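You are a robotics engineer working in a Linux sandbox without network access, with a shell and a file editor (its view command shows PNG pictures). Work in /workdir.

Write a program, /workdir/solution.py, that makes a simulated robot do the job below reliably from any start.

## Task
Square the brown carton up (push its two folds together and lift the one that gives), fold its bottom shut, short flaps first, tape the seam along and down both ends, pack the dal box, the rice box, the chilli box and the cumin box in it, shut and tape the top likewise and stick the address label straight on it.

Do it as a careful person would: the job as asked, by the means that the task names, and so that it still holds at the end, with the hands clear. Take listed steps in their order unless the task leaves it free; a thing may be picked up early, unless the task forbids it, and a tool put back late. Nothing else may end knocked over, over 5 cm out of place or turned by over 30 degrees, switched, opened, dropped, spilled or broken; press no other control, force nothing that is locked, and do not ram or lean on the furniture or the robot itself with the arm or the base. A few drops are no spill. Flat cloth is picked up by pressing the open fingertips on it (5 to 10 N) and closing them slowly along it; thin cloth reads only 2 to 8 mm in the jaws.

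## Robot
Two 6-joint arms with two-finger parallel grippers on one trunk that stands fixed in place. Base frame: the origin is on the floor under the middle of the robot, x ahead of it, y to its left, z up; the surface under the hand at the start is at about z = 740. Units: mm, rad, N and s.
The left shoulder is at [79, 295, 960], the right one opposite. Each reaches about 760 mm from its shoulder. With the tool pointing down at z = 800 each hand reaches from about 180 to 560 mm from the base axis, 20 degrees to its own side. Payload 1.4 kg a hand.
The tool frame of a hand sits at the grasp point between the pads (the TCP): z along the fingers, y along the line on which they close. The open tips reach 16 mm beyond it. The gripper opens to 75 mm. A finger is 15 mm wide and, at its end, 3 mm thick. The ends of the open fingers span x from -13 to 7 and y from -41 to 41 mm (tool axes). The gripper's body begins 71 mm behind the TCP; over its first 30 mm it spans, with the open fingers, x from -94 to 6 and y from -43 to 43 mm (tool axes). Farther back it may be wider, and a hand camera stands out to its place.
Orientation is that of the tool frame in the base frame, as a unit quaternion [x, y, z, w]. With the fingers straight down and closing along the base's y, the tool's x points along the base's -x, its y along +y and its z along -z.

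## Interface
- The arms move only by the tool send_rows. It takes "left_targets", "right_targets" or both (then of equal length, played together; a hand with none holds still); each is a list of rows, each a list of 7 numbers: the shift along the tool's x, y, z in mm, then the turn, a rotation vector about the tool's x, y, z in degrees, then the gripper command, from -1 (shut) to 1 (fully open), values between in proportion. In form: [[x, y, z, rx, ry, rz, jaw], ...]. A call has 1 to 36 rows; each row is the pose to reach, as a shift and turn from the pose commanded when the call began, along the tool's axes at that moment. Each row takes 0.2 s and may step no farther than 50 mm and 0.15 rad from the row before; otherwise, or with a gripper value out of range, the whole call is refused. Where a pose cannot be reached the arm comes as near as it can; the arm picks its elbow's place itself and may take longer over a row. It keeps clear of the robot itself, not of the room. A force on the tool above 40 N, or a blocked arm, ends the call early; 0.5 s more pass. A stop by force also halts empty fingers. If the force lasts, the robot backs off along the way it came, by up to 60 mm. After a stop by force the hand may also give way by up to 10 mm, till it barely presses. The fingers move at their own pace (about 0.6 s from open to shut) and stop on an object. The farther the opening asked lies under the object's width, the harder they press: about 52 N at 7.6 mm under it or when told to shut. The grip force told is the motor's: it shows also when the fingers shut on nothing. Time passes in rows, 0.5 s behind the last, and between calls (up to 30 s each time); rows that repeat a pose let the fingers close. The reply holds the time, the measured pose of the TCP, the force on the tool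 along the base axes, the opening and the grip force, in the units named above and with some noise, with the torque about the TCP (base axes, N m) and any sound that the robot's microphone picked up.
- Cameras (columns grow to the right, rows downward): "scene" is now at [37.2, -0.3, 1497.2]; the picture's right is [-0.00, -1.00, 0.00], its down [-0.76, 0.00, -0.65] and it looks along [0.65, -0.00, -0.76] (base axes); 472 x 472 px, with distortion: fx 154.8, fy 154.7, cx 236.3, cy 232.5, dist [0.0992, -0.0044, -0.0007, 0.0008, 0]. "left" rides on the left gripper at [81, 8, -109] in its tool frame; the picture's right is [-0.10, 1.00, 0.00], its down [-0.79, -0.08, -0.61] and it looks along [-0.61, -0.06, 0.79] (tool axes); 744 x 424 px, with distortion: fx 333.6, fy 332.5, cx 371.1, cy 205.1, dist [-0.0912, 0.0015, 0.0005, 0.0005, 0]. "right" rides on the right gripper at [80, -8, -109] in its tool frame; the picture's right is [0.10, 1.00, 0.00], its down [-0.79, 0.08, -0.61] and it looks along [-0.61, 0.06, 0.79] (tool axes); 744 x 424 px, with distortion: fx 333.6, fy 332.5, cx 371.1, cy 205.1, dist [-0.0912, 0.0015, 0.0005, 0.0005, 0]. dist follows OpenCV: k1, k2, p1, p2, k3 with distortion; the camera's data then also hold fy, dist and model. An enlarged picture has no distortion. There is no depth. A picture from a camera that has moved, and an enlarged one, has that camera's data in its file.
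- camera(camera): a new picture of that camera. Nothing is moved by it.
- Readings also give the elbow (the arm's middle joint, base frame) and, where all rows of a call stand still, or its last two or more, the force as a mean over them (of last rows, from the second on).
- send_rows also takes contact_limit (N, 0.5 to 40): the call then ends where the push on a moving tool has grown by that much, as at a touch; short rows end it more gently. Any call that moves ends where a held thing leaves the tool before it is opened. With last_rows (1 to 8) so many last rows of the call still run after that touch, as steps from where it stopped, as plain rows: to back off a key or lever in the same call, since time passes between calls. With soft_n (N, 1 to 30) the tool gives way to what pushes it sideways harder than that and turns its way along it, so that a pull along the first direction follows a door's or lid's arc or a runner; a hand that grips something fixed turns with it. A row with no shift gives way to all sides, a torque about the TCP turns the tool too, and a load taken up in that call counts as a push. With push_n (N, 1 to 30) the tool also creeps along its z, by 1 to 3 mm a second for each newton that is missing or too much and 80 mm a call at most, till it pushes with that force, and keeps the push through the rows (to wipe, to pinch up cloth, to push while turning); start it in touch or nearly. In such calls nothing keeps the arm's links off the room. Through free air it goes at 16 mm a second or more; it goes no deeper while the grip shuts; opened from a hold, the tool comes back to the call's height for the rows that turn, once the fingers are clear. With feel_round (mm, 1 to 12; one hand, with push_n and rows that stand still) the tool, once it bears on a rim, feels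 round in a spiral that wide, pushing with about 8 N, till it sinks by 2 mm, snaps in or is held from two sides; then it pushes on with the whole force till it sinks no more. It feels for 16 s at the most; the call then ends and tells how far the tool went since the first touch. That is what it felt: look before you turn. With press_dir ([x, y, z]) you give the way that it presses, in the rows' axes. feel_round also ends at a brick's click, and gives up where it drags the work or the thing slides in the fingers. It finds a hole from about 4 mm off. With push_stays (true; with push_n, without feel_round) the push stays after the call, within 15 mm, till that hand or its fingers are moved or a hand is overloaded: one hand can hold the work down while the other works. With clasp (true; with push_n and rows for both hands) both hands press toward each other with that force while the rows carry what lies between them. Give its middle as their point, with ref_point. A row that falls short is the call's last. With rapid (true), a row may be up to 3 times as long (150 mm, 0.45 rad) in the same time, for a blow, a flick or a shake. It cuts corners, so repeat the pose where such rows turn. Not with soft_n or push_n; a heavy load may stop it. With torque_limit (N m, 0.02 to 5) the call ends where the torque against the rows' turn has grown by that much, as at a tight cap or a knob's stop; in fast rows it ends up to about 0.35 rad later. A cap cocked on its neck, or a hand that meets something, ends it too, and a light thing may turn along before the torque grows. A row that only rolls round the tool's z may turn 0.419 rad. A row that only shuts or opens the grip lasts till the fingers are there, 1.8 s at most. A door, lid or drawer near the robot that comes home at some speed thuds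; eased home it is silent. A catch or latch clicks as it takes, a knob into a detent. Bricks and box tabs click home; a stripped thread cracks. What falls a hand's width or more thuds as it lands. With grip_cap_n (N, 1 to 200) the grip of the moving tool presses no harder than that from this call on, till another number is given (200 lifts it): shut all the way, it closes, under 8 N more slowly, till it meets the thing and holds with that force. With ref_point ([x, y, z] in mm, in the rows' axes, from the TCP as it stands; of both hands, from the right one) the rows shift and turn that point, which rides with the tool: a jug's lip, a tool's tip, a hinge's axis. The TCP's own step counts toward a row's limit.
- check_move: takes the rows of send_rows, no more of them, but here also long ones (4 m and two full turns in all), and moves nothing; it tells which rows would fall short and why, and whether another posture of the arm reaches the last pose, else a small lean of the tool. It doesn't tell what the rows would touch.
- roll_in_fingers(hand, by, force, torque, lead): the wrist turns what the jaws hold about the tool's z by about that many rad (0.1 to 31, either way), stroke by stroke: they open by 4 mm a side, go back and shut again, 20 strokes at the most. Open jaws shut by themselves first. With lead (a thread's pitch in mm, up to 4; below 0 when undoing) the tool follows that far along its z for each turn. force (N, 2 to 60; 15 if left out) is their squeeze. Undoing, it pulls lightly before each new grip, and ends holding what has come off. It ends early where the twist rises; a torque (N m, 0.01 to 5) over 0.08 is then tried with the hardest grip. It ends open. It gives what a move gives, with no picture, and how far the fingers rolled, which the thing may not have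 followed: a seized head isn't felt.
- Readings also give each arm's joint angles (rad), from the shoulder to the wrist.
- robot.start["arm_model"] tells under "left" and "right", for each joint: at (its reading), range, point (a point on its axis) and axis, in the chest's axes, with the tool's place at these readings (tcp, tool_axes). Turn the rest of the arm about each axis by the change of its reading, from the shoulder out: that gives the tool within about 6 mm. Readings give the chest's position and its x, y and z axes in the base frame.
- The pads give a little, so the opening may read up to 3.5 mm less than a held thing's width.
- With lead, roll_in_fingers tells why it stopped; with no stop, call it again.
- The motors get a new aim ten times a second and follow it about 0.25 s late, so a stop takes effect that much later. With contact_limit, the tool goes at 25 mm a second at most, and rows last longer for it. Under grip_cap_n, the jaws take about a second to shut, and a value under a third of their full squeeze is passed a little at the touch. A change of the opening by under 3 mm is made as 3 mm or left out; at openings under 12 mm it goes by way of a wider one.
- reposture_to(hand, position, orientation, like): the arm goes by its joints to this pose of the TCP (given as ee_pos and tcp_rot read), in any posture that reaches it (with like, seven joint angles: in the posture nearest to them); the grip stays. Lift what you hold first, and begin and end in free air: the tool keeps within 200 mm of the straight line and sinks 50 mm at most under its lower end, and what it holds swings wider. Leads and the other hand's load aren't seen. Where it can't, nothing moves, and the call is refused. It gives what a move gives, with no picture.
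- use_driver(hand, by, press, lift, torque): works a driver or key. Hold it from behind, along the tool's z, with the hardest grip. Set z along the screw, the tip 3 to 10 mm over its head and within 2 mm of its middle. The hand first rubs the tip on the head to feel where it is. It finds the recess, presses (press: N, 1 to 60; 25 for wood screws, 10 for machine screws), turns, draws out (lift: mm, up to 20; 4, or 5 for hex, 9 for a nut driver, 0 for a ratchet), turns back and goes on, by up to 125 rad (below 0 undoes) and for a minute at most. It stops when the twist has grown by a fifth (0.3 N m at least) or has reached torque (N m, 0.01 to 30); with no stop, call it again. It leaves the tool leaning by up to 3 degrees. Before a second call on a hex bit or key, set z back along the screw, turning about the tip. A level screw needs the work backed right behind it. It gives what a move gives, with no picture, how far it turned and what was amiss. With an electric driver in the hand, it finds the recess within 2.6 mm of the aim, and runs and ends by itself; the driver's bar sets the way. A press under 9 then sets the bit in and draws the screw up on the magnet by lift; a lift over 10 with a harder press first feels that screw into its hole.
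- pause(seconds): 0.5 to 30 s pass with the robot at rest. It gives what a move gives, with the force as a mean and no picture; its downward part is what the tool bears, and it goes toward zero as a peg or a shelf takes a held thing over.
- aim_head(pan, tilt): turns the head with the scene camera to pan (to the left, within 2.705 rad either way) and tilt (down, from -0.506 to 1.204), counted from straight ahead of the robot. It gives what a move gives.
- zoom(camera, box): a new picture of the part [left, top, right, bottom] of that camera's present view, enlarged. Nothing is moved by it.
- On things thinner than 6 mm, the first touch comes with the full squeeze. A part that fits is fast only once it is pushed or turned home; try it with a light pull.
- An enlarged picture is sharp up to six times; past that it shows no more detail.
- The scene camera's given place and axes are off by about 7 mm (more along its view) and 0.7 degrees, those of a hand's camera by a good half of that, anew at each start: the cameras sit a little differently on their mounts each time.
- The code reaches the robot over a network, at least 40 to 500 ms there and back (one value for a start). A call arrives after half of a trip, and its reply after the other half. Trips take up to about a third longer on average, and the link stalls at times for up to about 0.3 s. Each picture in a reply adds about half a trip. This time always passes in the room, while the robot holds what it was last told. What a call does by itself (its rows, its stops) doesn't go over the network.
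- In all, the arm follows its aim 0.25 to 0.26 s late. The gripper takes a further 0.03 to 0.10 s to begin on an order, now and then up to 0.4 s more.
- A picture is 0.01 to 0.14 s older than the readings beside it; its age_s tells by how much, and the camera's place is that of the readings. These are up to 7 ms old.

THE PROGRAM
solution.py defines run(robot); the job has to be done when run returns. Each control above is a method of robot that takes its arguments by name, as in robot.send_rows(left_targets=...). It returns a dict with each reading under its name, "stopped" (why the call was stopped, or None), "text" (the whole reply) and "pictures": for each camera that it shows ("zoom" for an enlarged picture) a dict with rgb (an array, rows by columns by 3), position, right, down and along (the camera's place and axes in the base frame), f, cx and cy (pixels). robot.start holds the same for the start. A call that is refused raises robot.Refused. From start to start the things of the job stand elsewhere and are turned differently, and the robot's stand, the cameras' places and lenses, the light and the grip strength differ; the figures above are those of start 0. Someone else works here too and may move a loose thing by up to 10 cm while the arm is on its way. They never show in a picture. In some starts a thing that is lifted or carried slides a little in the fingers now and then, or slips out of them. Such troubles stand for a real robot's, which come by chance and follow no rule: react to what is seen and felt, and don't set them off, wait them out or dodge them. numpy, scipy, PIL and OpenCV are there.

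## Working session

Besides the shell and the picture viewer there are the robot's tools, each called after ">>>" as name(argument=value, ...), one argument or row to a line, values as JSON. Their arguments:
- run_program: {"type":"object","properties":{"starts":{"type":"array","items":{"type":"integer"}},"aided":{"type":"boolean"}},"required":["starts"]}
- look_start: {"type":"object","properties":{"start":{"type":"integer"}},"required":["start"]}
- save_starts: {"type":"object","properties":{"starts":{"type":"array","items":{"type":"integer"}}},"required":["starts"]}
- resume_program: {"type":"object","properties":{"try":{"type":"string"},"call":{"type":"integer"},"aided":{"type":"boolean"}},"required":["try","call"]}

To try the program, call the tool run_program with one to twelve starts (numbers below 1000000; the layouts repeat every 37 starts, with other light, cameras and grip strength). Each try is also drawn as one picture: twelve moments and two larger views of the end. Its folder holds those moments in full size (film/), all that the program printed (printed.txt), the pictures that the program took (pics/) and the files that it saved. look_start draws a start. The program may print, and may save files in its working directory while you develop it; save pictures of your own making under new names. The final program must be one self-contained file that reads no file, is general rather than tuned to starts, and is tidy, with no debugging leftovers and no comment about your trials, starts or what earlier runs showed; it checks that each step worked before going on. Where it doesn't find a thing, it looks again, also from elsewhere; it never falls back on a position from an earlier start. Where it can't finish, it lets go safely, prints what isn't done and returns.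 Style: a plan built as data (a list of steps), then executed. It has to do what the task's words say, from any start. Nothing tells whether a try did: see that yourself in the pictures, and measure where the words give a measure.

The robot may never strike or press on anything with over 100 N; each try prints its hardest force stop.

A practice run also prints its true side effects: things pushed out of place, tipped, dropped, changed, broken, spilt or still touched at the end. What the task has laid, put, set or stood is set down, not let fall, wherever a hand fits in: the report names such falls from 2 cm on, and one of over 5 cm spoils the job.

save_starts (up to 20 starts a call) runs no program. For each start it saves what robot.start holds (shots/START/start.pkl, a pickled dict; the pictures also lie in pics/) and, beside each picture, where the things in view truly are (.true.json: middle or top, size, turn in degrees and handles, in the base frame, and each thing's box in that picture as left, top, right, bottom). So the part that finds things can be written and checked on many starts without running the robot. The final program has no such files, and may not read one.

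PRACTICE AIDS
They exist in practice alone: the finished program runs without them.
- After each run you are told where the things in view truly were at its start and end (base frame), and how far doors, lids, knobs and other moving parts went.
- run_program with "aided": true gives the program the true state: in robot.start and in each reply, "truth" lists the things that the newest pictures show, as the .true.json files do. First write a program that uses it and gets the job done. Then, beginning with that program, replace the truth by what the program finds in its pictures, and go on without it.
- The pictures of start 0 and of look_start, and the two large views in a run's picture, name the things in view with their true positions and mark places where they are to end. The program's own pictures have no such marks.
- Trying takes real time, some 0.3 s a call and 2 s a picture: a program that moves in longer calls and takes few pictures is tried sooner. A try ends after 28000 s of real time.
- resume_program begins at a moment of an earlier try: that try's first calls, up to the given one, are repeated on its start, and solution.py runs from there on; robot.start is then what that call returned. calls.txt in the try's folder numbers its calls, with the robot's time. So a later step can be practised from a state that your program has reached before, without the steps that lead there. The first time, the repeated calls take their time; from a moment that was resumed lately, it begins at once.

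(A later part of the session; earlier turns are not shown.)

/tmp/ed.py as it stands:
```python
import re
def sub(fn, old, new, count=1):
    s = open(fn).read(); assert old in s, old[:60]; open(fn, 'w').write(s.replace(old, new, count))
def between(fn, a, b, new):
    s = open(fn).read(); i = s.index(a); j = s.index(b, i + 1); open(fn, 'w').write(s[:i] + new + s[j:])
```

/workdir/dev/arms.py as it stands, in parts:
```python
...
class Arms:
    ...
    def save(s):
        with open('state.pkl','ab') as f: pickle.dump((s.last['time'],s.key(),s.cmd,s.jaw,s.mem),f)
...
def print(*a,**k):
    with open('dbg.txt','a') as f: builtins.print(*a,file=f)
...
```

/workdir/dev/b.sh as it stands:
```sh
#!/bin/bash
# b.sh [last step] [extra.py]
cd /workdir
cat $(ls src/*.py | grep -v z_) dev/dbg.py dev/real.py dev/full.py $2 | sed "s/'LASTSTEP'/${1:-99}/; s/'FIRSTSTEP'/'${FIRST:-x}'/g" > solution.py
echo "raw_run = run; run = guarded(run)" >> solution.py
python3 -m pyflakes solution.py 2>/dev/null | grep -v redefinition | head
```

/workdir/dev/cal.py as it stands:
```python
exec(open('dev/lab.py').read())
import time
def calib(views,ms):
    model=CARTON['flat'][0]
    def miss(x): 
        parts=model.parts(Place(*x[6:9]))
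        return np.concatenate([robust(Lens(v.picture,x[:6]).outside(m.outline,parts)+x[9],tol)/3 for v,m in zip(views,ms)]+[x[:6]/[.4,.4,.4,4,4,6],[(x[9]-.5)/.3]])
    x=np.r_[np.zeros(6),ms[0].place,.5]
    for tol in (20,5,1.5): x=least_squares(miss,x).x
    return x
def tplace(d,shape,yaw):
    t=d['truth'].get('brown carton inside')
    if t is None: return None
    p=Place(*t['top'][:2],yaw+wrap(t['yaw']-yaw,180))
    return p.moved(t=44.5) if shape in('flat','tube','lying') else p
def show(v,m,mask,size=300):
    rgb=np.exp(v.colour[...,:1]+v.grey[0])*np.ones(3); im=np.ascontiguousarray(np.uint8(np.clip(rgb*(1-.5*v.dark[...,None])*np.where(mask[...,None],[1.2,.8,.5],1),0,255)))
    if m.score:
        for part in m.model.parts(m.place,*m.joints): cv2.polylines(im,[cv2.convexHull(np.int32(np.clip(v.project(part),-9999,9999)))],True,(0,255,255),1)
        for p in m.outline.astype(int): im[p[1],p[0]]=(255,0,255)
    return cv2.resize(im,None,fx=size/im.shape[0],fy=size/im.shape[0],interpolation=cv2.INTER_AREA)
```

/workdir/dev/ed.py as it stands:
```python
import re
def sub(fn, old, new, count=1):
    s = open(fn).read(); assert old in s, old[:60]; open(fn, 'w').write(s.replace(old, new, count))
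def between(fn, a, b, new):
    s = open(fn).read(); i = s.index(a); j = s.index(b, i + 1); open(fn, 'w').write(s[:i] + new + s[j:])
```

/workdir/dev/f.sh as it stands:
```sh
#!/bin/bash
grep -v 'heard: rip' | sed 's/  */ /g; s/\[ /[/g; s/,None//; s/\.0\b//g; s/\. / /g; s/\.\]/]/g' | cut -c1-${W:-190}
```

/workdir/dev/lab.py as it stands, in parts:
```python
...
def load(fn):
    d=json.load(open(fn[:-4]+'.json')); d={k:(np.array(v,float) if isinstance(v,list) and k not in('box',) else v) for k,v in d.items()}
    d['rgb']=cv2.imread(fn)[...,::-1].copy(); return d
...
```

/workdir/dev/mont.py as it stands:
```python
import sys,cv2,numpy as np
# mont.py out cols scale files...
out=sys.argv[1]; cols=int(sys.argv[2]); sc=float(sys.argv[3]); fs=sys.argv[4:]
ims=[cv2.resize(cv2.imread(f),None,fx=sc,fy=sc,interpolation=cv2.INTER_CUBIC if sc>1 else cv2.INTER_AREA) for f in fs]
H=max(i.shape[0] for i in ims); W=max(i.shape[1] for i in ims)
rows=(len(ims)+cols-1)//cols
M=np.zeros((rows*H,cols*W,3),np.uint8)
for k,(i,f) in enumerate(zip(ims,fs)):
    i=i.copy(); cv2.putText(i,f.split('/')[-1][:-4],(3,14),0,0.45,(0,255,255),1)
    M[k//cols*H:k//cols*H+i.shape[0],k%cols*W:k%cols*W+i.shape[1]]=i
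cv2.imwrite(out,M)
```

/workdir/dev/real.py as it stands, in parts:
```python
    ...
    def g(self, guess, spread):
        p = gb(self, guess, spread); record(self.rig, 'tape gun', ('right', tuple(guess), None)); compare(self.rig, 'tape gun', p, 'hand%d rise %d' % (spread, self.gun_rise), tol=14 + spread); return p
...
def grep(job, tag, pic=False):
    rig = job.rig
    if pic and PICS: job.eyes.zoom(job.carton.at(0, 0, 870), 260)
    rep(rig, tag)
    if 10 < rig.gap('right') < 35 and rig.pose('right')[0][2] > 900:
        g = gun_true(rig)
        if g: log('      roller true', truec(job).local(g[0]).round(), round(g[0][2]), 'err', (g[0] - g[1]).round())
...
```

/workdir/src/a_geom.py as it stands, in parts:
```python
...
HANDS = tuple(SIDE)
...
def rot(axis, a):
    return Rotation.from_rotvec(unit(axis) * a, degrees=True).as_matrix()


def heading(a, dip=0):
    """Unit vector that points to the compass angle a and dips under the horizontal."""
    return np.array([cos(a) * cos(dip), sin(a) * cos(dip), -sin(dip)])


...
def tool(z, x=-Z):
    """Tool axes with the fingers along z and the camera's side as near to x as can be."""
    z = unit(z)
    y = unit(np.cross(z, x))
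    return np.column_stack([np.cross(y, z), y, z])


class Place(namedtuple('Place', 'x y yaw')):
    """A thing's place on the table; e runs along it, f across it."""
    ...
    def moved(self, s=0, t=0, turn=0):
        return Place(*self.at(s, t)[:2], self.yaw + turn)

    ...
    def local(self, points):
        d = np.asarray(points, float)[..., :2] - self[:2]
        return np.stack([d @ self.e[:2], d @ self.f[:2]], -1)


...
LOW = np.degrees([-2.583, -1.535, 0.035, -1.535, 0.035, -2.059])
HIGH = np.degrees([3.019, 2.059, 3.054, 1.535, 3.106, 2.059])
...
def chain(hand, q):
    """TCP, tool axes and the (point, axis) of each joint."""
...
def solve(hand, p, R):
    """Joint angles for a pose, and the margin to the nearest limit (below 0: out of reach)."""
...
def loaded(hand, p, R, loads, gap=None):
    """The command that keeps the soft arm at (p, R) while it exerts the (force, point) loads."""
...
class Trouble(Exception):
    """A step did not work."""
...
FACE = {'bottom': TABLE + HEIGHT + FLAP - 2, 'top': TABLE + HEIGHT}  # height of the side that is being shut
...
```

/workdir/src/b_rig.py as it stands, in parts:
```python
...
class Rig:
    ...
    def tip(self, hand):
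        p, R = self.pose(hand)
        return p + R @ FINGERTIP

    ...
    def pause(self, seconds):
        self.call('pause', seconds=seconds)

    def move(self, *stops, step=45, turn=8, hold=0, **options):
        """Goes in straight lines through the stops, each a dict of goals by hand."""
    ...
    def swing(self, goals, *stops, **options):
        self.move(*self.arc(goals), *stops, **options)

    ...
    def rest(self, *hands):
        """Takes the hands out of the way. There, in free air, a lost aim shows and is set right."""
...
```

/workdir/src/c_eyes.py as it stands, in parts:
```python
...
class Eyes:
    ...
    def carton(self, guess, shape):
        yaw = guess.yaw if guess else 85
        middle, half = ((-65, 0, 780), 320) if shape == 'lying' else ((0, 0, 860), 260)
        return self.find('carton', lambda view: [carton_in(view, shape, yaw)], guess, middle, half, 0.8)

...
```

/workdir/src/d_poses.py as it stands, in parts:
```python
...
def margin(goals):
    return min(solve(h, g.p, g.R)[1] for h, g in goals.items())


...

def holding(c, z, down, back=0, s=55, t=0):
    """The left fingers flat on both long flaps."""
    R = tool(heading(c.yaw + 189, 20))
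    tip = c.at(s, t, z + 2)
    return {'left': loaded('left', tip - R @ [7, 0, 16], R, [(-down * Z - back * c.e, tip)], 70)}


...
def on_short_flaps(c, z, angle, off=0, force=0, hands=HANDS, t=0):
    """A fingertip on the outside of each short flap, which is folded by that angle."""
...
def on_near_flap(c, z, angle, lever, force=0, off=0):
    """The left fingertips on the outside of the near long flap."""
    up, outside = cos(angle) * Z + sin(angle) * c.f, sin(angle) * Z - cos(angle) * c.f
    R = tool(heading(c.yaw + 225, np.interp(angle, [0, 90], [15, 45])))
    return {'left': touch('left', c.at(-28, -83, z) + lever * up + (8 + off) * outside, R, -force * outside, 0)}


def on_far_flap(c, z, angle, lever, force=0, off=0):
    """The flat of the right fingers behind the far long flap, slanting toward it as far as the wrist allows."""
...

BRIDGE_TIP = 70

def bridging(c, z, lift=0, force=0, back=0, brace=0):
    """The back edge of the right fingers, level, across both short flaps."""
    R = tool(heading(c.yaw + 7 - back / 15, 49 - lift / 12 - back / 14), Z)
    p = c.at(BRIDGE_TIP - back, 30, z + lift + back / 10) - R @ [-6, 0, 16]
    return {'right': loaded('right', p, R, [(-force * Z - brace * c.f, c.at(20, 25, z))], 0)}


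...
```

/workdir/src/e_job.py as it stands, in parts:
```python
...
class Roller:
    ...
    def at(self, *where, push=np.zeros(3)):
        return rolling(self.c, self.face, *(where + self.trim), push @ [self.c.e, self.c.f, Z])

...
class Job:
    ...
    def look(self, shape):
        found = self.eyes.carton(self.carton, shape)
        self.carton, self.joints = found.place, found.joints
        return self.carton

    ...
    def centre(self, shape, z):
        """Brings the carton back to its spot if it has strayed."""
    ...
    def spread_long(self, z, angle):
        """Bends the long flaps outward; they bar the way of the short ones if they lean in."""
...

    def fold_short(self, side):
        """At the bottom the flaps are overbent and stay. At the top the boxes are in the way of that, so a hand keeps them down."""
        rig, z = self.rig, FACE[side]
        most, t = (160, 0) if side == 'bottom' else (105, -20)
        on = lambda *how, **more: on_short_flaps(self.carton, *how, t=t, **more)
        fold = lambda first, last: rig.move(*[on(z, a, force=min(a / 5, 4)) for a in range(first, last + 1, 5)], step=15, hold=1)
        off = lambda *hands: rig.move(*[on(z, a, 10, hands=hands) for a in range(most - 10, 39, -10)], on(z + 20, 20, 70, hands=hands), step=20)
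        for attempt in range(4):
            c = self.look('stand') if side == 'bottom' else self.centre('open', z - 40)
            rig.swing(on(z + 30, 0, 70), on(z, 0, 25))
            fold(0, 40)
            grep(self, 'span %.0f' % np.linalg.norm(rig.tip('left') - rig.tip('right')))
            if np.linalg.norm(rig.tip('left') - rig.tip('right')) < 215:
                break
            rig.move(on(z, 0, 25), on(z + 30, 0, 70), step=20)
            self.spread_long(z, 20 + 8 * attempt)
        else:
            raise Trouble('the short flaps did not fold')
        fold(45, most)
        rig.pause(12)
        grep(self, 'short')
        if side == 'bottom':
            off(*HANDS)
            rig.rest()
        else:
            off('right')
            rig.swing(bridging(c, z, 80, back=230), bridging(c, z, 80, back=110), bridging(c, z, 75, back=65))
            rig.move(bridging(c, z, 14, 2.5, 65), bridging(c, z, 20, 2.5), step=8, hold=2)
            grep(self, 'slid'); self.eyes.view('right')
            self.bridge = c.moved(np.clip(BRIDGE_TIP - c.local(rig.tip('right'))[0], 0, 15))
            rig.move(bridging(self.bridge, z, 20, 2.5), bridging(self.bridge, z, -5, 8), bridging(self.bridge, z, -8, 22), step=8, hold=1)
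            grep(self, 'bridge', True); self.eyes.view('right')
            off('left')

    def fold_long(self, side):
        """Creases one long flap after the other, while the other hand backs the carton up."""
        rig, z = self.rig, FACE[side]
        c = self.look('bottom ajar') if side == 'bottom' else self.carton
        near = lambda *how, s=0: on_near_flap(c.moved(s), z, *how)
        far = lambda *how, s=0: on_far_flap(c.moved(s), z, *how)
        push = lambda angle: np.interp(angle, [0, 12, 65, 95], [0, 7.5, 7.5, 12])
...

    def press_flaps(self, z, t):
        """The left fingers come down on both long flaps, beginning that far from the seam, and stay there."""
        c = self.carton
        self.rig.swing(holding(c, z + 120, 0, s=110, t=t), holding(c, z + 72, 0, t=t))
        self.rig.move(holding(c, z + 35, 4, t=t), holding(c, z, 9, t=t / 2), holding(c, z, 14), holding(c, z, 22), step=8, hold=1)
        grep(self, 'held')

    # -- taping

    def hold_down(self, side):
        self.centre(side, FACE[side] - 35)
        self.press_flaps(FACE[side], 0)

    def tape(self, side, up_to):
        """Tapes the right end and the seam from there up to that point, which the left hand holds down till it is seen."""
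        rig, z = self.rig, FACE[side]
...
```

View /workdir/v/a.png

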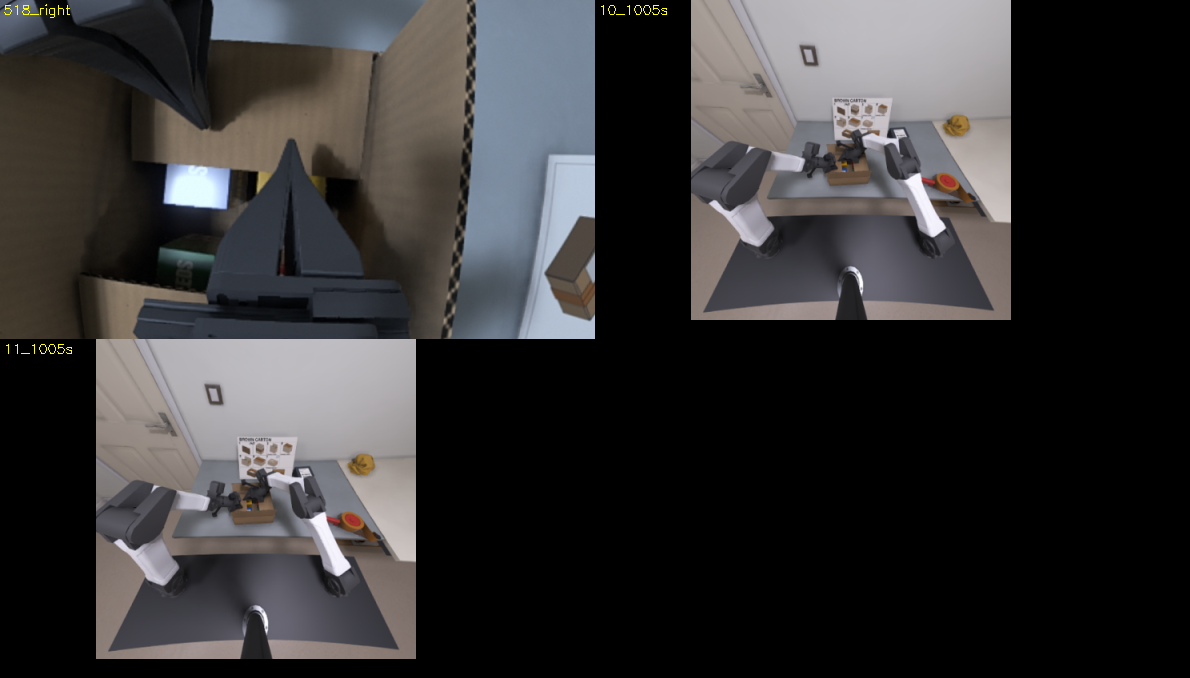

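```bash
cd /workdir && python3 -c "
from PIL import Image
im=Image.open('runs/083_start9/film.png'); print(im.size)
w,h=im.size
im.crop((0,h-w//2,w,h)).resize((1100,550)).save('v/a.png')
exec(open('dev/cal.py').read())
import pickle
def states(fn):
    with open(fn,'rb') as f:
        while True:
            try: yield pickle.load(f)
            except EOFError: return
for e in list(states('runs/083_start9/state2.pkl'))[-2:]:
    p,R,_=e[2]['right'][2]; print(e[0],e[1].round(),p.round(),R.round(2)); q=solve('right',p,R); print(q[0].round(),[j[0].round() for j in chain('right',q[0])[2]])
"
```

```text
(1280, 1000)
999.6 [416.  90. 839. 474.  71. 872.] [471.  76. 866.] [[-0.12  0.98 -0.13]
 [ 0.75  0.18  0.64]
 [ 0.65 -0.02 -0.76]]
[ 28.  56.  65.  46.  51. 114.] [array([  60., -300.,  960.]), array([  78., -290.,  960.]), array([ 270., -186., 1108.]), array([ 482.,  -72., 1035.]), array([498., -63., 963.]), array([498., -63., 963.])]
1005.4 [418.  89. 842. 472.  78. 843.] [472.  78. 843.] [[-0.12  0.99 -0.11]
 [ 0.79  0.16  0.59]
 [ 0.6  -0.02 -0.8 ]]
[ 29.  58.  64.  45.  55. 114.] [array([  60., -300.,  960.]), array([  77., -290.,  960.]), array([ 273., -181., 1100.]), array([ 482.,  -63., 1023.]), array([497., -55., 951.]), array([497., -55., 951.])]
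```

View /workdir/v/a.png

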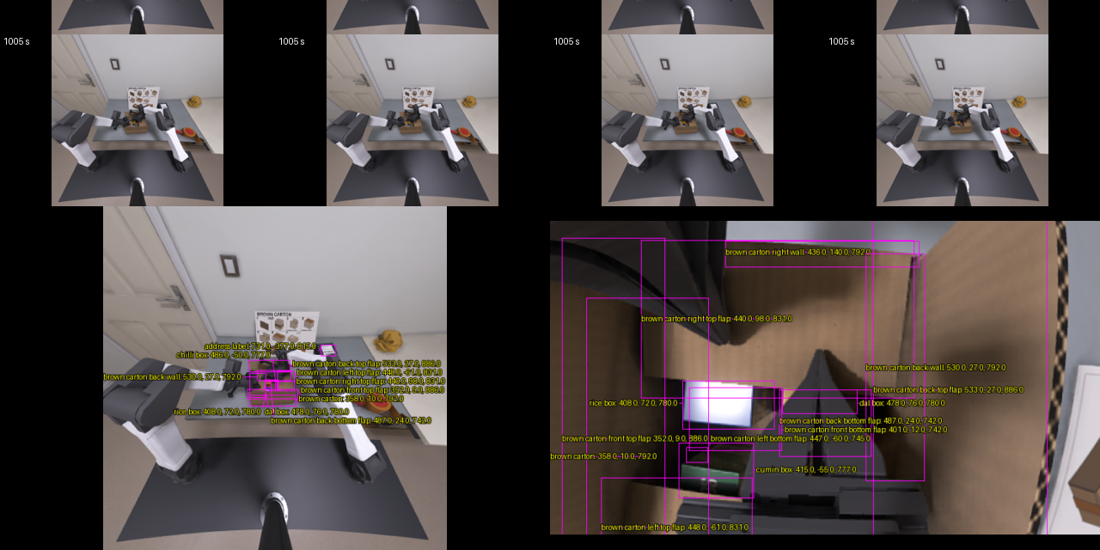

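```bash
cd /workdir && ls runs/082_start9/pics/*zoom.png | tail -3 && python3 dev/mont.py v/a.png 1 1.4 $(ls runs/082_start9/pics/*zoom.png | tail -3 | head -1) && python3 -c "
exec(open('dev/cal.py').read())
c=Place(447,21,93);z=FACE['top']
for hd in (7,3,0,-4,-8):
  for dip in (49,53,58):
    R=tool(heading(c.yaw+hd,dip),Z); p=c.at(70,32,z-10)-R@[-6,0,16]; g=loaded('right',p,R,[(-20*Z,c.at(20,25,z))]); q,m=solve('right',p,R); w=chain('right',q)[2][4][0]
    print(hd,dip,q.round(),round(m),round(solve('right',g.p,g.R)[1]),c.local(w).round(),round(w[2]-z))
print(LOW,HIGH)
"
```

```text
runs/082_start9/pics/523_zoom.png
runs/082_start9/pics/528_zoom.png
runs/082_start9/pics/532_zoom.png
7 49 [ 29.  59.  63.  42.  52. 115.] 3 4 [-77.  50.] 103
7 53 [ 30.  59.  60.  46.  56. 115.] 3 4 [-69.  49.] 113
7 58 [ 31.  60.  55.  52.  60. 115.] 3 4 [-58.  48.] 125
3 49 [ 30.  55.  70.  35.  53. 120.] -2 1 [-78.  40.] 103
3 53 [ 30.  56.  67.  40.  57. 120.] -2 1 [-70.  39.] 113
3 58 [ 32.  57.  62.  46.  61. 120.] -2 1 [-59.  39.] 125
0 49 [ 30.  53.  75.  31.  54. 124.] -6 2 [-78.  32.] 103
0 53 [ 31.  53.  71.  36.  58. 124.] -6 1 [-70.  32.] 113
0 58 [ 32.  54.  66.  43.  62. 123.] -5 1 [-59.  32.] 125
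-4 49 [ 31.  50.  80.  25.  56. 129.] -11 1 [-78.  22.] 103
-4 53 [ 31.  51.  76.  31.  59. 129.] -11 1 [-70.  22.] 113
-4 58 [ 33.  52.  71.  38.  64. 128.] -10 1 [-59.  23.] 125
-8 49 [ 31.  48.  85.  20.  58. 134.] -16 1 [-77.  11.] 103
-8 53 [ 32.  49.  81.  26.  61. 133.] -15 1 [-69.  12.] 113
-8 58 [ 33.  50.  76.  34.  65. 133.] -15 1 [-58.  14.] 125
[-147.99  -87.95    2.01  -87.95    2.01 -117.97] [172.98 117.97 174.98  87.95 177.96 117.97]
```

View /workdir/v/a.png

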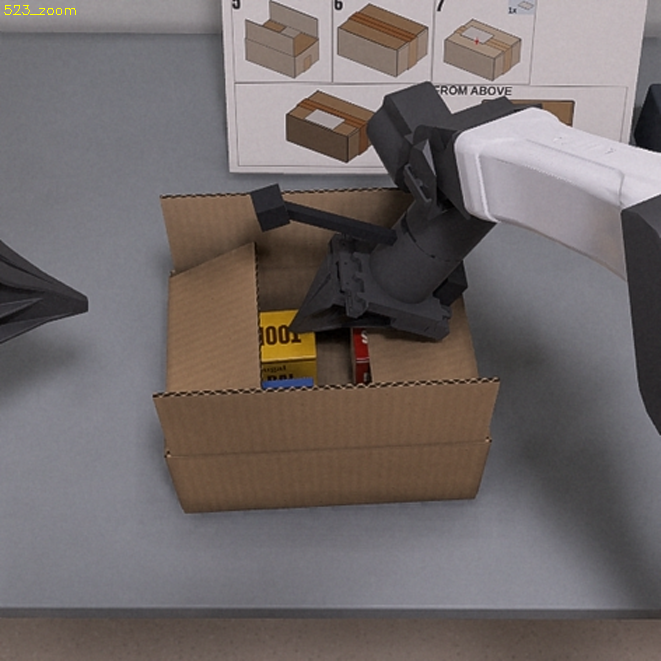

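```bash
cd /workdir && python3 -c "
exec(open('dev/cal.py').read())
z=FACE['top']
for c in (Place(447,21,93),Place(440,-20,88)):
 for hd,dip,roll in ((7,55,0),(0,55,-10),(0,55,10),(-5,55,15),(-5,55,-15),(-10,55,-22),(-10,55,22)):
    R=tool(heading(c.yaw+hd,dip),Z); R=rot(R[:,2],roll)@R; p=c.at(70,28,z-15)-R@[-6,0,16]; g=loaded('right',p,R,[(-20*Z,c.at(20,25,z))]); q,m=solve('right',p,R); w=chain('right',q)[2][4][0]
    L=lambda v:np.r_[c.local(p+R@v),(p+R@v)[2]-z].round()
    if m>0: print(hd,dip,roll,q.round(),round(m),'w',c.local(w).round(),round(w[2]-z),'heel',L([-94,-43,-71]),L([-94,43,-71]),L([-94,0,-50]))
"
```

```text
7 55 0 [ 31.  59.  61.  47.  58. 115.] 3 w [-65.  45.] 113 heel [-56.   0.   6.] [-46.  86.   6.] [-39.  41. -11.]
0 55 -10 [ 31.  55.  68.  38.  60. 113.] 5 w [-65.  35.] 113 heel [-57.   1.   2.] [-45.  86.  11.] [-39.  43. -11.]
-5 55 -15 [ 32.  52.  73.  33.  62. 114.] 4 w [-65.  26.] 113 heel [-57.  -2.   1.] [-46.  82.  14.] [-39.  41. -10.]
-10 55 -22 [ 32.  50.  77.  29.  64. 113.] 5 w [-64.  19.] 114 heel [-57.  -1.   0.] [-45.  82.  19.] [-39.  42.  -8.]
7 55 0 [ 27.  50.  77.  38.  58. 116.] 2 w [-65.  45.] 113 heel [-56.   0.   6.] [-46.  86.   6.] [-39.  41. -11.]
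0 55 -10 [ 27.  47.  83.  31.  60. 114.] 3 w [-65.  35.] 113 heel [-57.   1.   2.] [-45.  86.  11.] [-39.  43. -11.]
-5 55 -15 [ 28.  45.  87.  26.  62. 115.] 3 w [-65.  26.] 113 heel [-57.  -2.   1.] [-46.  82.  14.] [-39.  41. -10.]
-10 55 -22 [ 29.  43.  90.  22.  64. 114.] 4 w [-64.  19.] 114 heel [-57.  -1.   0.] [-45.  82.  19.] [-39.  42.  -8.]
```

```bash
cd /workdir && cat > /tmp/e.py <<'EOF'
exec(open('dev/ed.py').read())
sub('src/d_poses.py', """    R = tool(heading(c.yaw + 7 - back / 15, 49 - lift / 12 - back / 14), Z)
    p = c.at(BRIDGE_TIP - back, 30, z + lift + back / 10) - R @ [-6, 0, 16]
""", """    axis = heading(c.yaw - 4 - back / 20, 52 - lift / 10 - back / 13)
    R = rot(axis, -16) @ tool(axis, Z)
    p = c.at(BRIDGE_TIP - back, 29, z + lift + back / 10) - R @ [-6, 0, 16]
""")
sub('src/d_poses.py', '"""The back edge of the right fingers, level, across both short flaps."""', '"""The back edge of the right fingers, level, across both short flaps, with the wrist clear of the far long flap."""')
sub('src/d_poses.py', "BRIDGE_TIP = 70", "BRIDGE_TIP = 74")
EOF
python3 /tmp/e.py; python3 -c "
exec(open('dev/cal.py').read())
z=FACE['top']
for c in (Place(447,21,93),Place(440,-20,88),Place(430,90,100)):
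  print([round(margin(bridging(c,z,*a))) for a in ((80,0,230),(80,0,110),(75,0,65),(14,2.5,65),(20,2.5),(-8,22),(4,6,55),(8,4,105),(15,0,145))])
"; FIRST=16 dev/b.sh 18
```

```text
[20, 9, 6, 8, 5, 6, 8, 11, 14]
[24, 9, 6, 7, 4, 5, 7, 11, 14]
[15, 7, 5, 7, 5, 6, 7, 9, 11]
```

>>> resume_program(
  try="080_start9",
  call=442,
  aided=true,
)

```text
start 9: the program ran to its end; ended at 1063 s after 45 calls; force stops 0; side effects: kit carton back top is still touched; kit carton front top is still touched; picture: runs/084_start9/film.png
truly, at the start (base frame, mm): dal box middle [346.0, 324.0, 773.0], turned -54.0 degrees; brown carton inside top [489.0, -52.0, 828.0], turned -110.0 degrees; rice box middle [503.0, 227.0, 773.0], turned 103.0 degrees; chilli box middle [574.0, 116.0, 770.0], turned -179.0 degrees; cumin box middle [598.0, 319.0, 770.0], turned 107.0 degrees; address label middle [731.0, -377.0, 815.0], turned -86.0 degrees; brown carton back bottom flap middle [384.0, -194.0, 752.0], turned to 0.0 degrees (shut 90.0, open 0.0); brown carton right bottom flap middle [375.0, -229.0, 745.0], turned to -0.0 degrees (shut 90.0, open 0.0); brown carton front bottom flap middle [442.0, -35.0, 742.0], turned to 0.0 degrees (shut 90.0, open 0.0); brown carton back wall middle [472.0, -227.0, 752.0], turned to 178.0 degrees (shut 90.0, open 0.0); brown carton left bottom flap middle [458.0, -3.0, 749.0], turned to 0.0 degrees (shut 90.0, open 0.0); brown carton left wall middle [543.0, -35.0, 749.0], turned to 2.0 degrees (shut 90.0, open 0.0); brown carton back top flap middle [560.0, -259.0, 752.0], turned to 0.0 degrees (shut 90.0, open 0.0); brown carton front top flap middle [618.0, -100.0, 742.0], turned to 0.0 degrees (shut 90.0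, open 0.0); brown carton left top flap middle [627.0, -66.0, 749.0], turned to 0.0 degrees (shut 90.0, open 0.0); red tape gun middle [481.0, -462.0, 769.0], turned -1.0 degrees
truly, at the end (base frame, mm): brown carton middle [356.0, 8.0, 792.0], turned 93.0 degrees; address label middle [731.0, -377.0, 815.0], turned -86.0 degrees; brown carton right top flap middle [440.0, 93.0, 839.0], turned to 90.0 degrees (shut 90.0, open 0.0); brown carton front top flap middle [396.0, 10.0, 859.0], turned to 67.8 degrees (shut 90.0, open 0.0); brown carton right wall middle [437.0, 136.0, 792.0], turned to 88.7 degrees (shut 90.0, open 0.0); brown carton back top flap middle [486.0, 18.0, 843.0], turned to 90.3 degrees (shut 90.0, open 0.0); brown carton back wall middle [529.0, 20.0, 792.0], turned to 91.3 degrees (shut 90.0, open 0.0); brown carton left top flap middle [446.0, -64.0, 839.0], turned to 90.0 degrees (shut 90.0, open 0.0); brown carton left wall middle [449.0, -108.0, 792.0], turned to 88.7 degrees (shut 90.0, open 0.0); red tape gun middle [372.0, -525.0, 769.0], turned -110.0 degrees
truly, parts that move: brown carton back bottom flap turns from 90 (shut) to 0 (open) degrees: 0 at the start, 0 to 90.2 on the way, 90 at the end; brown carton right bottom flap turns from 90 (shut) to 0 (open) degrees: -0 at the start, -0 to 89.9 on the way, 89.7 at the end; brown carton front bottom flap turns from 90 (shut) to 0 (open) degrees: 0 at the start, 0 to 90 on the way, 90 at the end; brown carton back wall turns from 90 (shut) to 0 (open) degrees: 178 at the start, 91.3 to 178 on the way, 91.3 at the end; brown carton left bottom flap turns from 90 (shut) to 0 (open) degrees: 0 at the start, 0 to 89.7 on the way, 89.7 at the end; brown carton left wall turns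 from 90 (shut) to 0 (open) degrees: 2 at the start, 2 to 88.7 on the way, 88.7 at the end; brown carton back top flap turns from 90 (shut) to 0 (open) degrees: 0 at the start, -10.9 to 90.3 on the way, 90.3 at the end; brown carton front top flap turns from 90 (shut) to 0 (open) degrees: 0 at the start, -21.1 to 90.3 on the way, 67.8 at the end
```

```bash
cd /workdir && cat runs/084_start9/dbg.txt | W=200 dev/f.sh | tail -12; ls runs/084_start9/pics/*.png | tail -7 | xargs -n1 basename | tr '\n' ' '; python3 dev/mont.py v/a.png 3 0.7 $(ls runs/084_start9/pics/*zoom.png | tail -5 ) $(ls runs/084_start9/pics/*right.png | tail -1)
```

```text
short t=982 l tip[422 76 833] e[13 -10 19] F[-1 0 4] g0 | r tip[431 -47 835] e[12 11 21] F[0 0 4] g0 C:([357,10,792],93,90) lw:87.8 ltf:102.9 rtf:101.6 ftf:-8.2 btf:-4.1
slid t=995 l tip[422 76 832] e[12 -9 19] F[0 0 3] g0 | r tip[469 83 857] e[2 -4 5] F[-1 0 1] g0 C:([357,10,792],93,90) lw:87.8 ltf:78.5 rtf:102.6 ftf:-8.2 btf:-4.1
bridge t=1000 l tip[420 79 829] e[10 -7 16] F[-1 -1 2] g0 | r tip[464 86 816] e[47 43 96] F[-1 -2 18] g0 i:([443,14,748],93) ltf:103.2 rtf:106.9 ftf:-8.2 btf:-4.1
== 17 fold the long flaps of the top call 23 t=1005
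near 10 t=1010 l tip[376 29 915] e[-15 -10 -12] F[-4 -2 0] g0 | r tip[463 87 816] e[60 44 97] F[3 -2 17] g0 i:([443,15,748],93) ltf:104.1 rtf:106.9 ftf:12.4 btf:-4.1
near 45 t=1013 l tip[409 31 896] e[-2 -22 22] F[-5 -1 5] g0 | r tip[463 87 816] e[63 44 98] F[3 -2 18] g0 i:([443,15,748],93) ltf:104 rtf:106.9 ftf:44 btf:-4.1
near 70 t=1015 l tip[425 31 868] e[22 -28 38] F[0 -2 4] g0 | r tip[462 86 815] e[64 43 97] F[4 -2 17] g0 i:([443,15,748],93) ltf:104.1 rtf:106.9 ftf:72.5 btf:-4.1
long t=1026 l tip[422 30 847] e[38 -26 50] F[-3 2 12] g0 | r tip[484 -130 947] e[0 0 -3] F[0 1 0] g0 i:([443,14,748],93) btf:-4.1
long t=1044 l tip[357 -18 827] e[-1 0 -2] F[0 0 0] g0 | r tip[474 2 849] e[29 21 68] F[0 1 11] g0 i:([443,13,748],93) ftf:45
held t=1055 l tip[411 65 848] e[41 -43 92] F[-4 1 25] g70 | r tip[488 -1 850] e[42 19 68] F[2 0 10] g0 i:([443,13,748],93) ftf:56.5
shut t=1062 l tip[412 65 847] e[43 -43 91] F[-5 2 24] g69 i:([443,12,748],93) ftf:67.8
== END t=1063
519_zoom.png 520_right.png 527_zoom.png 530_zoom.png 537_zoom.png 543_zoom.png 545_scene.png 
```

View /workdir/v/a.png

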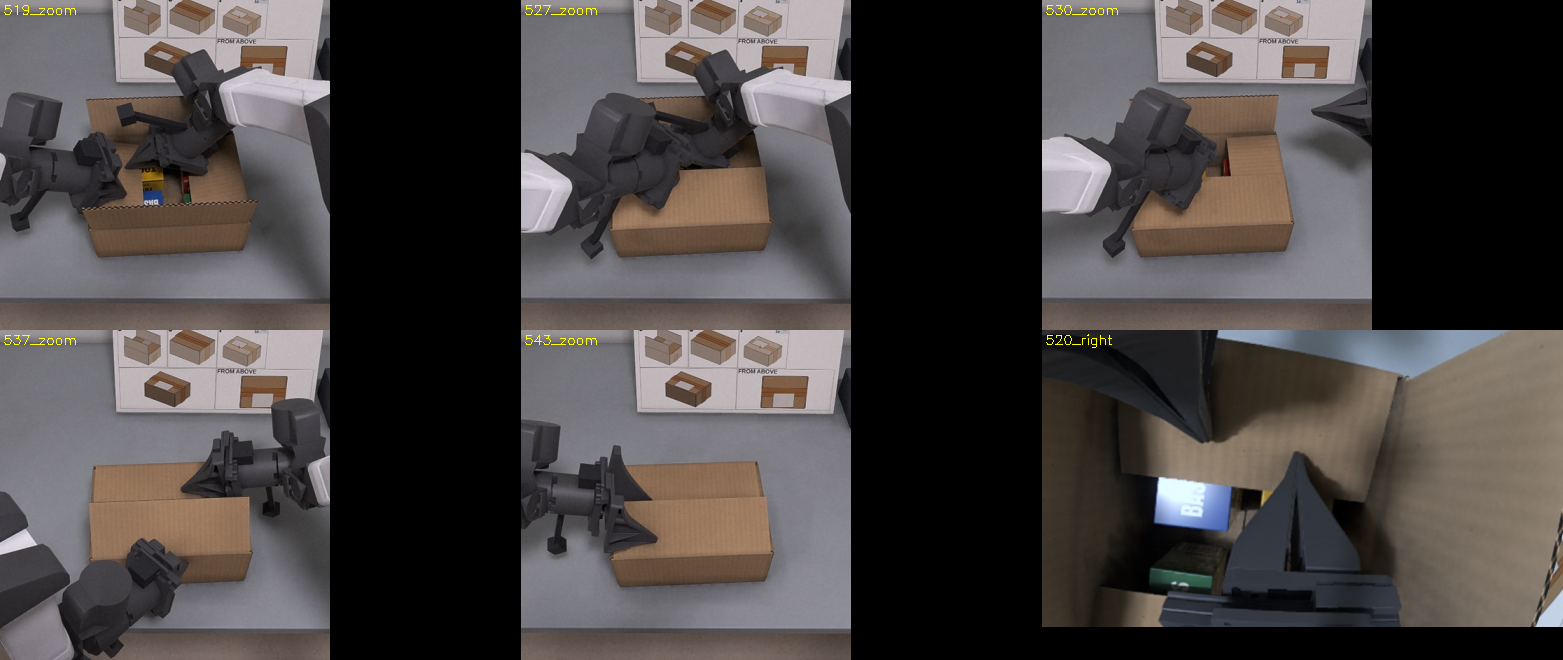

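```bash
cd /workdir && cat > /tmp/e.py <<'EOF'
exec(open('dev/ed.py').read())
sub('src/d_poses.py', "def holding(c, z, down, back=0, s=55, t=0):", "def holding(c, z, down, back=0, s=55, t=0, away=0):")
sub('src/d_poses.py', "[(-down * Z - back * c.e, tip)], 70)", "[(away * c.f - down * Z - back * c.e, tip)], 70)")
between('src/e_job.py', "    def fold_short(self, side):", "    # -- taping", '''    def fold_short(self, side):
        """At the bottom the flaps are overbent and stay. At the top the boxes are in the way of that, so a hand keeps them down."""
        rig, z = self.rig, FACE[side]
        most, t = (160, 0) if side == 'bottom' else (105, -20)
        on = lambda *how, **more: on_short_flaps(self.carton, *how, t=t, **more)
        fold = lambda first, last: rig.move(*[on(z, a, force=min(a / 5, 4)) for a in range(first, last + 1, 5)], step=15, hold=1)
        off = lambda *hands: rig.move(*[on(z, a, 10, hands=hands) for a in range(most - 10, 39, -10)], on(z + 20, 20, 70, hands=hands), step=20)
        for attempt in range(4):
            self.look('stand') if side == 'bottom' else self.centre('open', z - 40)
            rig.swing(on(z + 30, 0, 70), on(z, 0, 25))
            fold(0, 40)
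            grep(self, 'span %.0f' % np.linalg.norm(rig.tip('left') - rig.tip('right')))
            if np.linalg.norm(rig.tip('left') - rig.tip('right')) < 215:
                break
            rig.move(on(z, 0, 25), on(z + 30, 0, 70), step=20)
            self.spread_long(z, 20 + 8 * attempt)
        else:
            raise Trouble('the short flaps did not fold')
        fold(45, most)
        rig.pause(12)
        grep(self, 'short')
        if side == 'bottom':
            off(*HANDS)
            rig.rest()
        else:
            off('right')
            self.lay_bridge(z)
            off('left')

    def lay_bridge(self, z):
        """The right hand takes its short flap down again and slides on, over the one that the left hand holds."""
        rig, c = self.rig, self.carton
        rig.swing(bridging(c, z, 80, back=230), bridging(c, z, 80, back=110), bridging(c, z, 75, back=65))
        rig.move(bridging(c, z, 14, 2.5, 65), bridging(c, z, 20, 2.5), step=8, hold=2)
        grep(self, 'slid')
        self.bridge = c = c.moved(np.clip(BRIDGE_TIP - c.local(rig.tip('right'))[0], 0, 15))
        rig.move(bridging(c, z, 20, 2.5), bridging(c, z, -5, 8), bridging(c, z, -8, 22), step=8, hold=1)
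        grep(self, 'bridge', True)

    def fold_over_bridge(self, z):
        """Folds the near long flap till it keeps the short ones down, and draws the bridge out. Tells whether the flap gave way."""
        rig, c = self.rig, self.carton
        near = lambda *how, s=0: on_near_flap(c.moved(40 + s), z, *how)
        push = lambda angle: np.interp(angle, [0, 12], [0, 9])

        def fold(first, last):
            rig.move(*[{**near(a, 70, push(a)), **bridging(self.bridge, z, -8, 22, brace=push(a) / 3)}
                       for a in range(first, last + 1, 5)], step=12, hold=2)
            grep(self, 'near %d' % last)
            return c.local(rig.tip('left'))[1]

        rig.swing(near(0, 125, 0, 50, s=40), near(0, 64, 0, 12))
        if fold(0, 10) + 16 > fold(15, 45):
            rig.move(near(0, 64, 0, 12), near(0, 125, 0, 50, s=40), step=20)
            rig.move(*[bridging(self.bridge, z, lift, 0, back) for lift, back in ((5, 0), (20, 65), (75, 90), (80, 230))], step=15)
            rig.rest()
            return False
        fold(50, 70)
        rig.move(*[{**near(a, 66, 9), **bridging(self.bridge, z, lift, force, back)} for a, lift, force, back in
                   ((72, -4, 8, 0), (76, 4, 6, 55), (82, 8, 4, 105), (90, 15, 0, 145), (95, 80, 0, 230))], step=12, hold=15)
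        return True

    def fold_long(self, side):
        """Creases one long flap after the other, while the other hand backs the carton up, and then holds both down."""
        rig, z = self.rig, FACE[side]
        near = lambda *how, s=0: on_near_flap(self.carton.moved(s), z, *how)
        far = lambda *how, s=0: on_far_flap(self.carton.moved(s), z, *how)
        push = lambda angle: np.interp(angle, [0, 12, 65, 95], [0, 7.5, 7.5, 12])
        level = lambda angle: push(angle) * np.interp(angle, [40, 85], [1, 0])
        lever = lambda angle: np.interp(angle, [50, 90], [64, 56])

        def reach_behind():
            rig.swing(far(0, 85, 0, 25, s=-160), far(0, 45, 0, 25, s=-120))
            rig.move(far(0, 45, 0, 24, s=-60), far(0, 45, 0, 22, s=-10), far(0, 45, 0, 8), step=25, hold=1)

        if side == 'top':
            for attempt in range(3):
                if self.fold_over_bridge(z):
                    break
                self.fold_short(side)
            else:
                raise Trouble('the short flaps bar the long one')
            reach_behind()
        else:
            self.look('bottom ajar')
            rig.swing(near(0, 125, 0, 50, s=80), near(0, 64, 0, 12))
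            reach_behind()
            rig.move(*[{**near(a, lever(a), push(a)), **far(0, 43, level(a))} for a in range(0, 96, 5)], step=12, hold=15)
        grep(self, 'long')
        rig.move(near(80, 56, 0, 5), near(45, 56, 0, 12), near(0, 20, 0, 20), near(0, -16, 0, 15), step=20)
        rig.move(*[{**near(0, -16, level(a)), **far(a, lever(a), push(a))} for a in range(0, 96, 5)], step=12, hold=15)
        grep(self, 'long')
        rig.move(near(0, -10, 0, 25), near(0, 80, 0, 50, s=60))
        self.press_flaps(z, 1)
        rig.move(far(90, 56, 0, 10), far(80, 56, 0, 50, s=-120))
        rig.rest('right')
        grep(self, 'shut', True)

    def press_flaps(self, z, ajar):
        """The left fingers come down on both long flaps and stay there. A near flap that is ajar would push them aside."""
        rig, c = self.rig, self.carton
        down = ((50, 0, -12, 0), (40, 3, -9, 2.5), (20, 5, 0, 2.5), (0, 8, 4, 1), (0, 14, 0, 0), (0, 22, 0, 0))
        for attempt in range(3):
            rig.swing(holding(c, z + 120, 0, s=110, t=-12 * ajar), holding(c, z + 72, 0, t=-12 * ajar))
            rig.move(*[holding(c, z + lift, force, t=t * ajar, away=away * ajar) for lift, force, t, away in down], step=8, hold=1)
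            grep(self, 'held')
            miss = self.carton.local(rig.tip('left'))[1]
            if abs(miss) < 20 and -14 < rig.tip('left')[2] - z < 24:
                return
            rig.move(holding(c, z, 0, t=miss), holding(c, z + 72, 0, t=miss), step=12)
            c = c.moved(t=-miss / 3)
        raise Trouble('the long flaps are not down')

''')
sub('src/e_job.py', "self.press_flaps(FACE[side], 0)", "self.press_flaps(FACE[side], 0)")
EOF
python3 /tmp/e.py; sed -n '/^46[0-9]/p' runs/084_start9/calls.txt | tr '\n' ';'; FIRST=17 dev/b.sh 99
```

```text
460 995.4 s camera;461 1000.4 s send_rows;462 1000.5 s zoom;463 1000.6 s camera;464 1003.8 s send_rows;465 1004.8 s pause;466 1008.2 s send_rows;467 1010.4 s send_rows;468 1012.7 s send_rows;469 1014.9 s send_rows;
```

>>> resume_program(
  try="084_start9",
  call=465,
  aided=true,
)

```text
start 9: the program ran to its end; ended at 1469 s after 201 calls; force stops 0; side effects: none; picture: runs/085_start9/film.png
truly, at the start (base frame, mm): dal box middle [346.0, 324.0, 773.0], turned -54.0 degrees; brown carton inside top [489.0, -52.0, 828.0], turned -110.0 degrees; rice box middle [503.0, 227.0, 773.0], turned 103.0 degrees; chilli box middle [574.0, 116.0, 770.0], turned -179.0 degrees; cumin box middle [598.0, 319.0, 770.0], turned 107.0 degrees; address label middle [731.0, -377.0, 815.0], turned -86.0 degrees; brown carton back bottom flap middle [384.0, -194.0, 752.0], turned to 0.0 degrees (shut 90.0, open 0.0); brown carton right bottom flap middle [375.0, -229.0, 745.0], turned to -0.0 degrees (shut 90.0, open 0.0); brown carton front bottom flap middle [442.0, -35.0, 742.0], turned to 0.0 degrees (shut 90.0, open 0.0); brown carton back wall middle [472.0, -227.0, 752.0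], turned to 178.0 degrees (shut 90.0, open 0.0); brown carton left bottom flap middle [458.0, -3.0, 749.0], turned to 0.0 degrees (shut 90.0, open 0.0); brown carton left wall middle [543.0, -35.0, 749.0], turned to 2.0 degrees (shut 90.0, open 0.0); brown carton back top flap middle [560.0, -259.0, 752.0], turned to 0.0 degrees (shut 90.0, open 0.0); brown carton front top flap middle [618.0, -100.0, 742.0], turned to 0.0 degrees (shut 90.0, open 0.0); brown carton left top flap middle [627.0, -66.0, 749.0], turned to 0.0 degrees (shut 90.0, open 0.0); red tape gun middle [481.0, -462.0, 769.0], turned -1.0 degrees
truly, at the end (base frame, mm): address label middle [371.0, 22.0, 845.0], turned 0.0 degrees; red tape gun middle [488.0, -471.0, 769.0], turned -5.0 degrees
truly, parts that move: brown carton back bottom flap turns from 90 (shut) to 0 (open) degrees: 0 at the start, 0 to 90.2 on the way, 90 at the end; brown carton right bottom flap turns from 90 (shut) to 0 (open) degrees: -0 at the start, -0 to 89.9 on the way, 89.7 at the end; brown carton front bottom flap turns from 90 (shut) to 0 (open) degrees: 0 at the start, 0 to 0 on the way, 0 at the end; brown carton back wall turns from 90 (shut) to 0 (open) degrees: 178 at the start, 91.3 to 178 on the way, 91.3 at the end; brown carton left bottom flap turns from 90 (shut) to 0 (open) degrees: 0 at the start, 0 to 0 on the way, 0 at the end; brown carton left wall turns from 90 (shut) to 0 (open) degrees: 2 at the start, 2 to 88.7 on the way, 88.7 at the end; brown carton back top flap turns from 90 (shut) to 0 (open) degrees: 0 at the start, -10.9 to 90.3 on the way, 90.2 at the end; brown carton front top flap turns from 90 (shut) to 0 (open) degrees: 0 at the start, -21.1 to 90.3 on the way, 90.2 at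 the end
```

```bash
cd /workdir; cat runs/085_start9/dbg.txt | W=170 dev/f.sh | tail -52; python3 dev/mont.py v/a.png 4 0.7 $(ls runs/085_start9/pics/*zoom.png | tail -16 | sed -n '1p;2p;4p;7p;9p;11p;13p;16p')
```

```text
 ?eye tape gun None hand12 rise 0 [379 -468 254] err [-1 -5 4]
side t=1095 l tip[441 68 843] e[69 -36 86] F[-1 0 19] g70 | r tip[347 -31 1025] e[-6 -3 -22] F[-2 -2 -1] g22 C:([353,9,792],92,90)
 roller true [-4 -123] 824 err [-5 11 -0]
wall t=1104 l tip[437 65 843] e[66 -34 84] F[-1 0 18] g70 | r tip[470 -144 989] e[0 -38 -59] F[0 -6 -3] g22 C:([353,9,792],92,90)
 roller true [-134 -4] 779 err [-3 -0 -9]
wall t=1108 l tip[437 65 843] e[66 -34 84] F[0 -1 18] g70 | r tip[470 -144 1035] e[0 -36 -69] F[0 -5 -6] g22 C:([353,9,792],92,90)
 roller true [-133 -6] 825 err [-2 1 -10]
top t=1119 l tip[439 65 845] e[45 -26 65] F[-1 0 13] g70 | r tip[469 -133 1063] e[3 3 28] F[-2 0 2] g22 C:([353,9,792],92,90)
 roller true [-110 -6] 857 err [-3 10 -6]
mid t=1125 l tip[439 66 845] e[45 -26 65] F[0 0 13] g70 | r tip[466 6 1065] e[3 -2 27] F[0 -1 3] g22 C:([353,9,792],92,90)
 roller true [21 2] 857 err [2 8 -7]
 ## 1127 heard: snap
taped t=1146 l tip[439 66 845] e[45 -26 65] F[0 -1 13] g70 C:([353,9,792],92,90)
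== 19 turn the carton round call 64 t=1158
lag [-7 4 13] t=1176 l tip[394 129 824] e[-14 47 -41] F[-4 10 2] g0 | r tip[519 -75 802] e[42 -54 -5] F[2 -11 2] g0 C:([370,-16,792],114,90)
lag [5 1 -6] t=1178 l tip[351 107 813] e[-34 44 -55] F[-8 9 0] g0 | r tip[537 -46 802] e[58 -44 1] F[5 -8 -1] g0 C:([377,-37,792],132,90)
lag [2 -2 -4] t=1179 l tip[356 111 812] e[-40 38 -55] F[-9 7 0] g0 | r tip[538 -46 802] e[57 -39 -1] F[8 -7 -1] g0 C:([377,-37,792],132,90)
lag [4 -12 42] t=1197 l tip[438 123 832] e[5 66 -35] F[1 13 -2] g0 | r tip[448 -45 795] e[-3 -46 -13] F[0 -12 3] g0 C:([422,-47,792],177,87)
lag [-1 -0 16] t=1199 l tip[405 102 824] e[-13 79 -40] F[-6 13 3] g0 | r tip[490 -48 783] e[28 -54 -12] F[2 -12 0] g0 C:([460,-64,792],-161,90)
lag [-1 -0 16] t=1200 l tip[405 102 824] e[-13 79 -40] F[-6 13 3] g0 | r tip[491 -48 783] e[29 -54 -12] F[3 -12 1] g0 C:([460,-64,792],-161,90)
lag [9 -4 12] t=1220 l tip[462 150 813] e[22 41 -15] F[3 10 0] g0 | r tip[420 -88 804] e[-22 -35 -27] F[-4 -9 0] g0 C:([504,10,792],-108,90)
lag [-3 -4 3] t=1221 l tip[453 150 814] e[13 46 -21] F[2 10 -2] g0 | r tip[451 -90 801] e[-8 -38 -22] F[-5 -10 0] g0 C:([516,20,792],-99,90)
lag [-1 -1 0] t=1222 l tip[446 147 814] e[11 47 -23] F[2 12 -2] g0 | r tip[456 -93 802] e[-4 -39 -20] F[-2 -10 0] g0 C:([516,20,792],-96,90)
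== 20 hold the flaps of the top down call 95 t=1231
lag [5 2 2] t=1243 l tip[446 148 811] e[7 39 -17] F[-1 10 -1] g0 | r tip[443 -92 811] e[0 -39 -21] F[-1 -10 0] g0 C:([515,20,792],-96,90)
lag [3 2 2] t=1244 l tip[448 148 811] e[5 37 -18] F[0 9 0] g0 | r tip[446 -91 806] e[-4 -42 -24] F[-1 -11 0] g0 C:([516,21,792],-96,90)
lag [3 -1 8] t=1264 l tip[444 149 813] e[10 39 -19] F[1 10 -2] g0 | r tip[448 -91 806] e[-1 -41 -22] F[-3 -10 -1] g0 C:([515,21,792],-96,90)
lag [-3 -4 4] t=1265 l tip[441 150 817] e[8 42 -20] F[1 12 -1] g0 | r tip[462 -88 803] e[5 -40 -19] F[0 -10 1] g0 C:([500,33,792],-88,90)
lag [-1 -3 0] t=1266 l tip[433 149 816] e[5 46 -24] F[1 12 1] g0 | r tip[467 -88 804] e[10 -39 -16] F[-1 -10 -1] g0 C:([500,33,792],-88,90)
 moved carton [449 27 98] [417 26 93]
held t=1287 l tip[412 83 843] e[65 -36 79] F[0 1 18] g70 C:([500,33,792],-88,90)
== 21 tape the other end and half of the top call 118 t=1288
 ?eye tape gun None hand12 rise 0 [380 -469 253] err [-0 -5 4]
 ?eye tape gun None hand4 rise 0 [381 -466 253] err [-3 -4 4]
side t=1320 l tip[412 82 843] e[66 -35 79] F[1 -1 19] g70 | r tip[322 -20 1026] e[-5 -4 -17] F[-3 -1 -4] g22 C:([500,33,792],-88,90)
 roller true [-5 -123] 823 err [-5 9 -2]
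wall t=1330 l tip[409 78 844] e[64 -34 77] F[0 0 18] g70 | r tip[448 -131 989] e[1 -39 -59] F[0 -6 -1] g22 C:([500,33,792],-88,90)
 roller true [-133 -6] 784 err [-8 1 -4]
 ## 1332 heard: snap, rip
wall t=1333 l tip[409 78 844] e[64 -34 77] F[0 1 17] g70 | r tip[449 -130 1036] e[2 -36 -69] F[1 -5 -6] g22 C:([500,33,792],-88,90)
 roller true [-133 -10] 830 err [-9 1 -5]
top t=1342 l tip[412 79 846] e[43 -25 60] F[0 -1 13] g70 | r tip[449 -115 1059] e[3 4 23] F[-2 -2 3] g22 C:([500,33,792],-88,90)
 roller true [-108 -6] 857 err [-5 10 -2]
mid t=1348 l tip[412 79 846] e[43 -25 60] F[1 -1 12] g70 | r tip[442 23 1061] e[3 -2 22] F[0 -1 3] g22 C:([500,33,792],-88,90)
 roller true [20 -2] 857 err [-3 6 -3]
 ## 1350 heard: snap
taped t=1370 l tip[412 79 846] e[44 -25 60] F[-1 -1 13] g70 C:([500,33,792],-88,90)
== 22 stick the label on call 162 t=1382
== 23 put the tape gun back call 184 t=1441
 ?eye tape gun None hand12 rise 21 [372 -452 253] err [-6 7 4]
 ?eye tape gun None hand4 rise 0 [372 -451 253] err [-7 8 4]
== END t=1469
```

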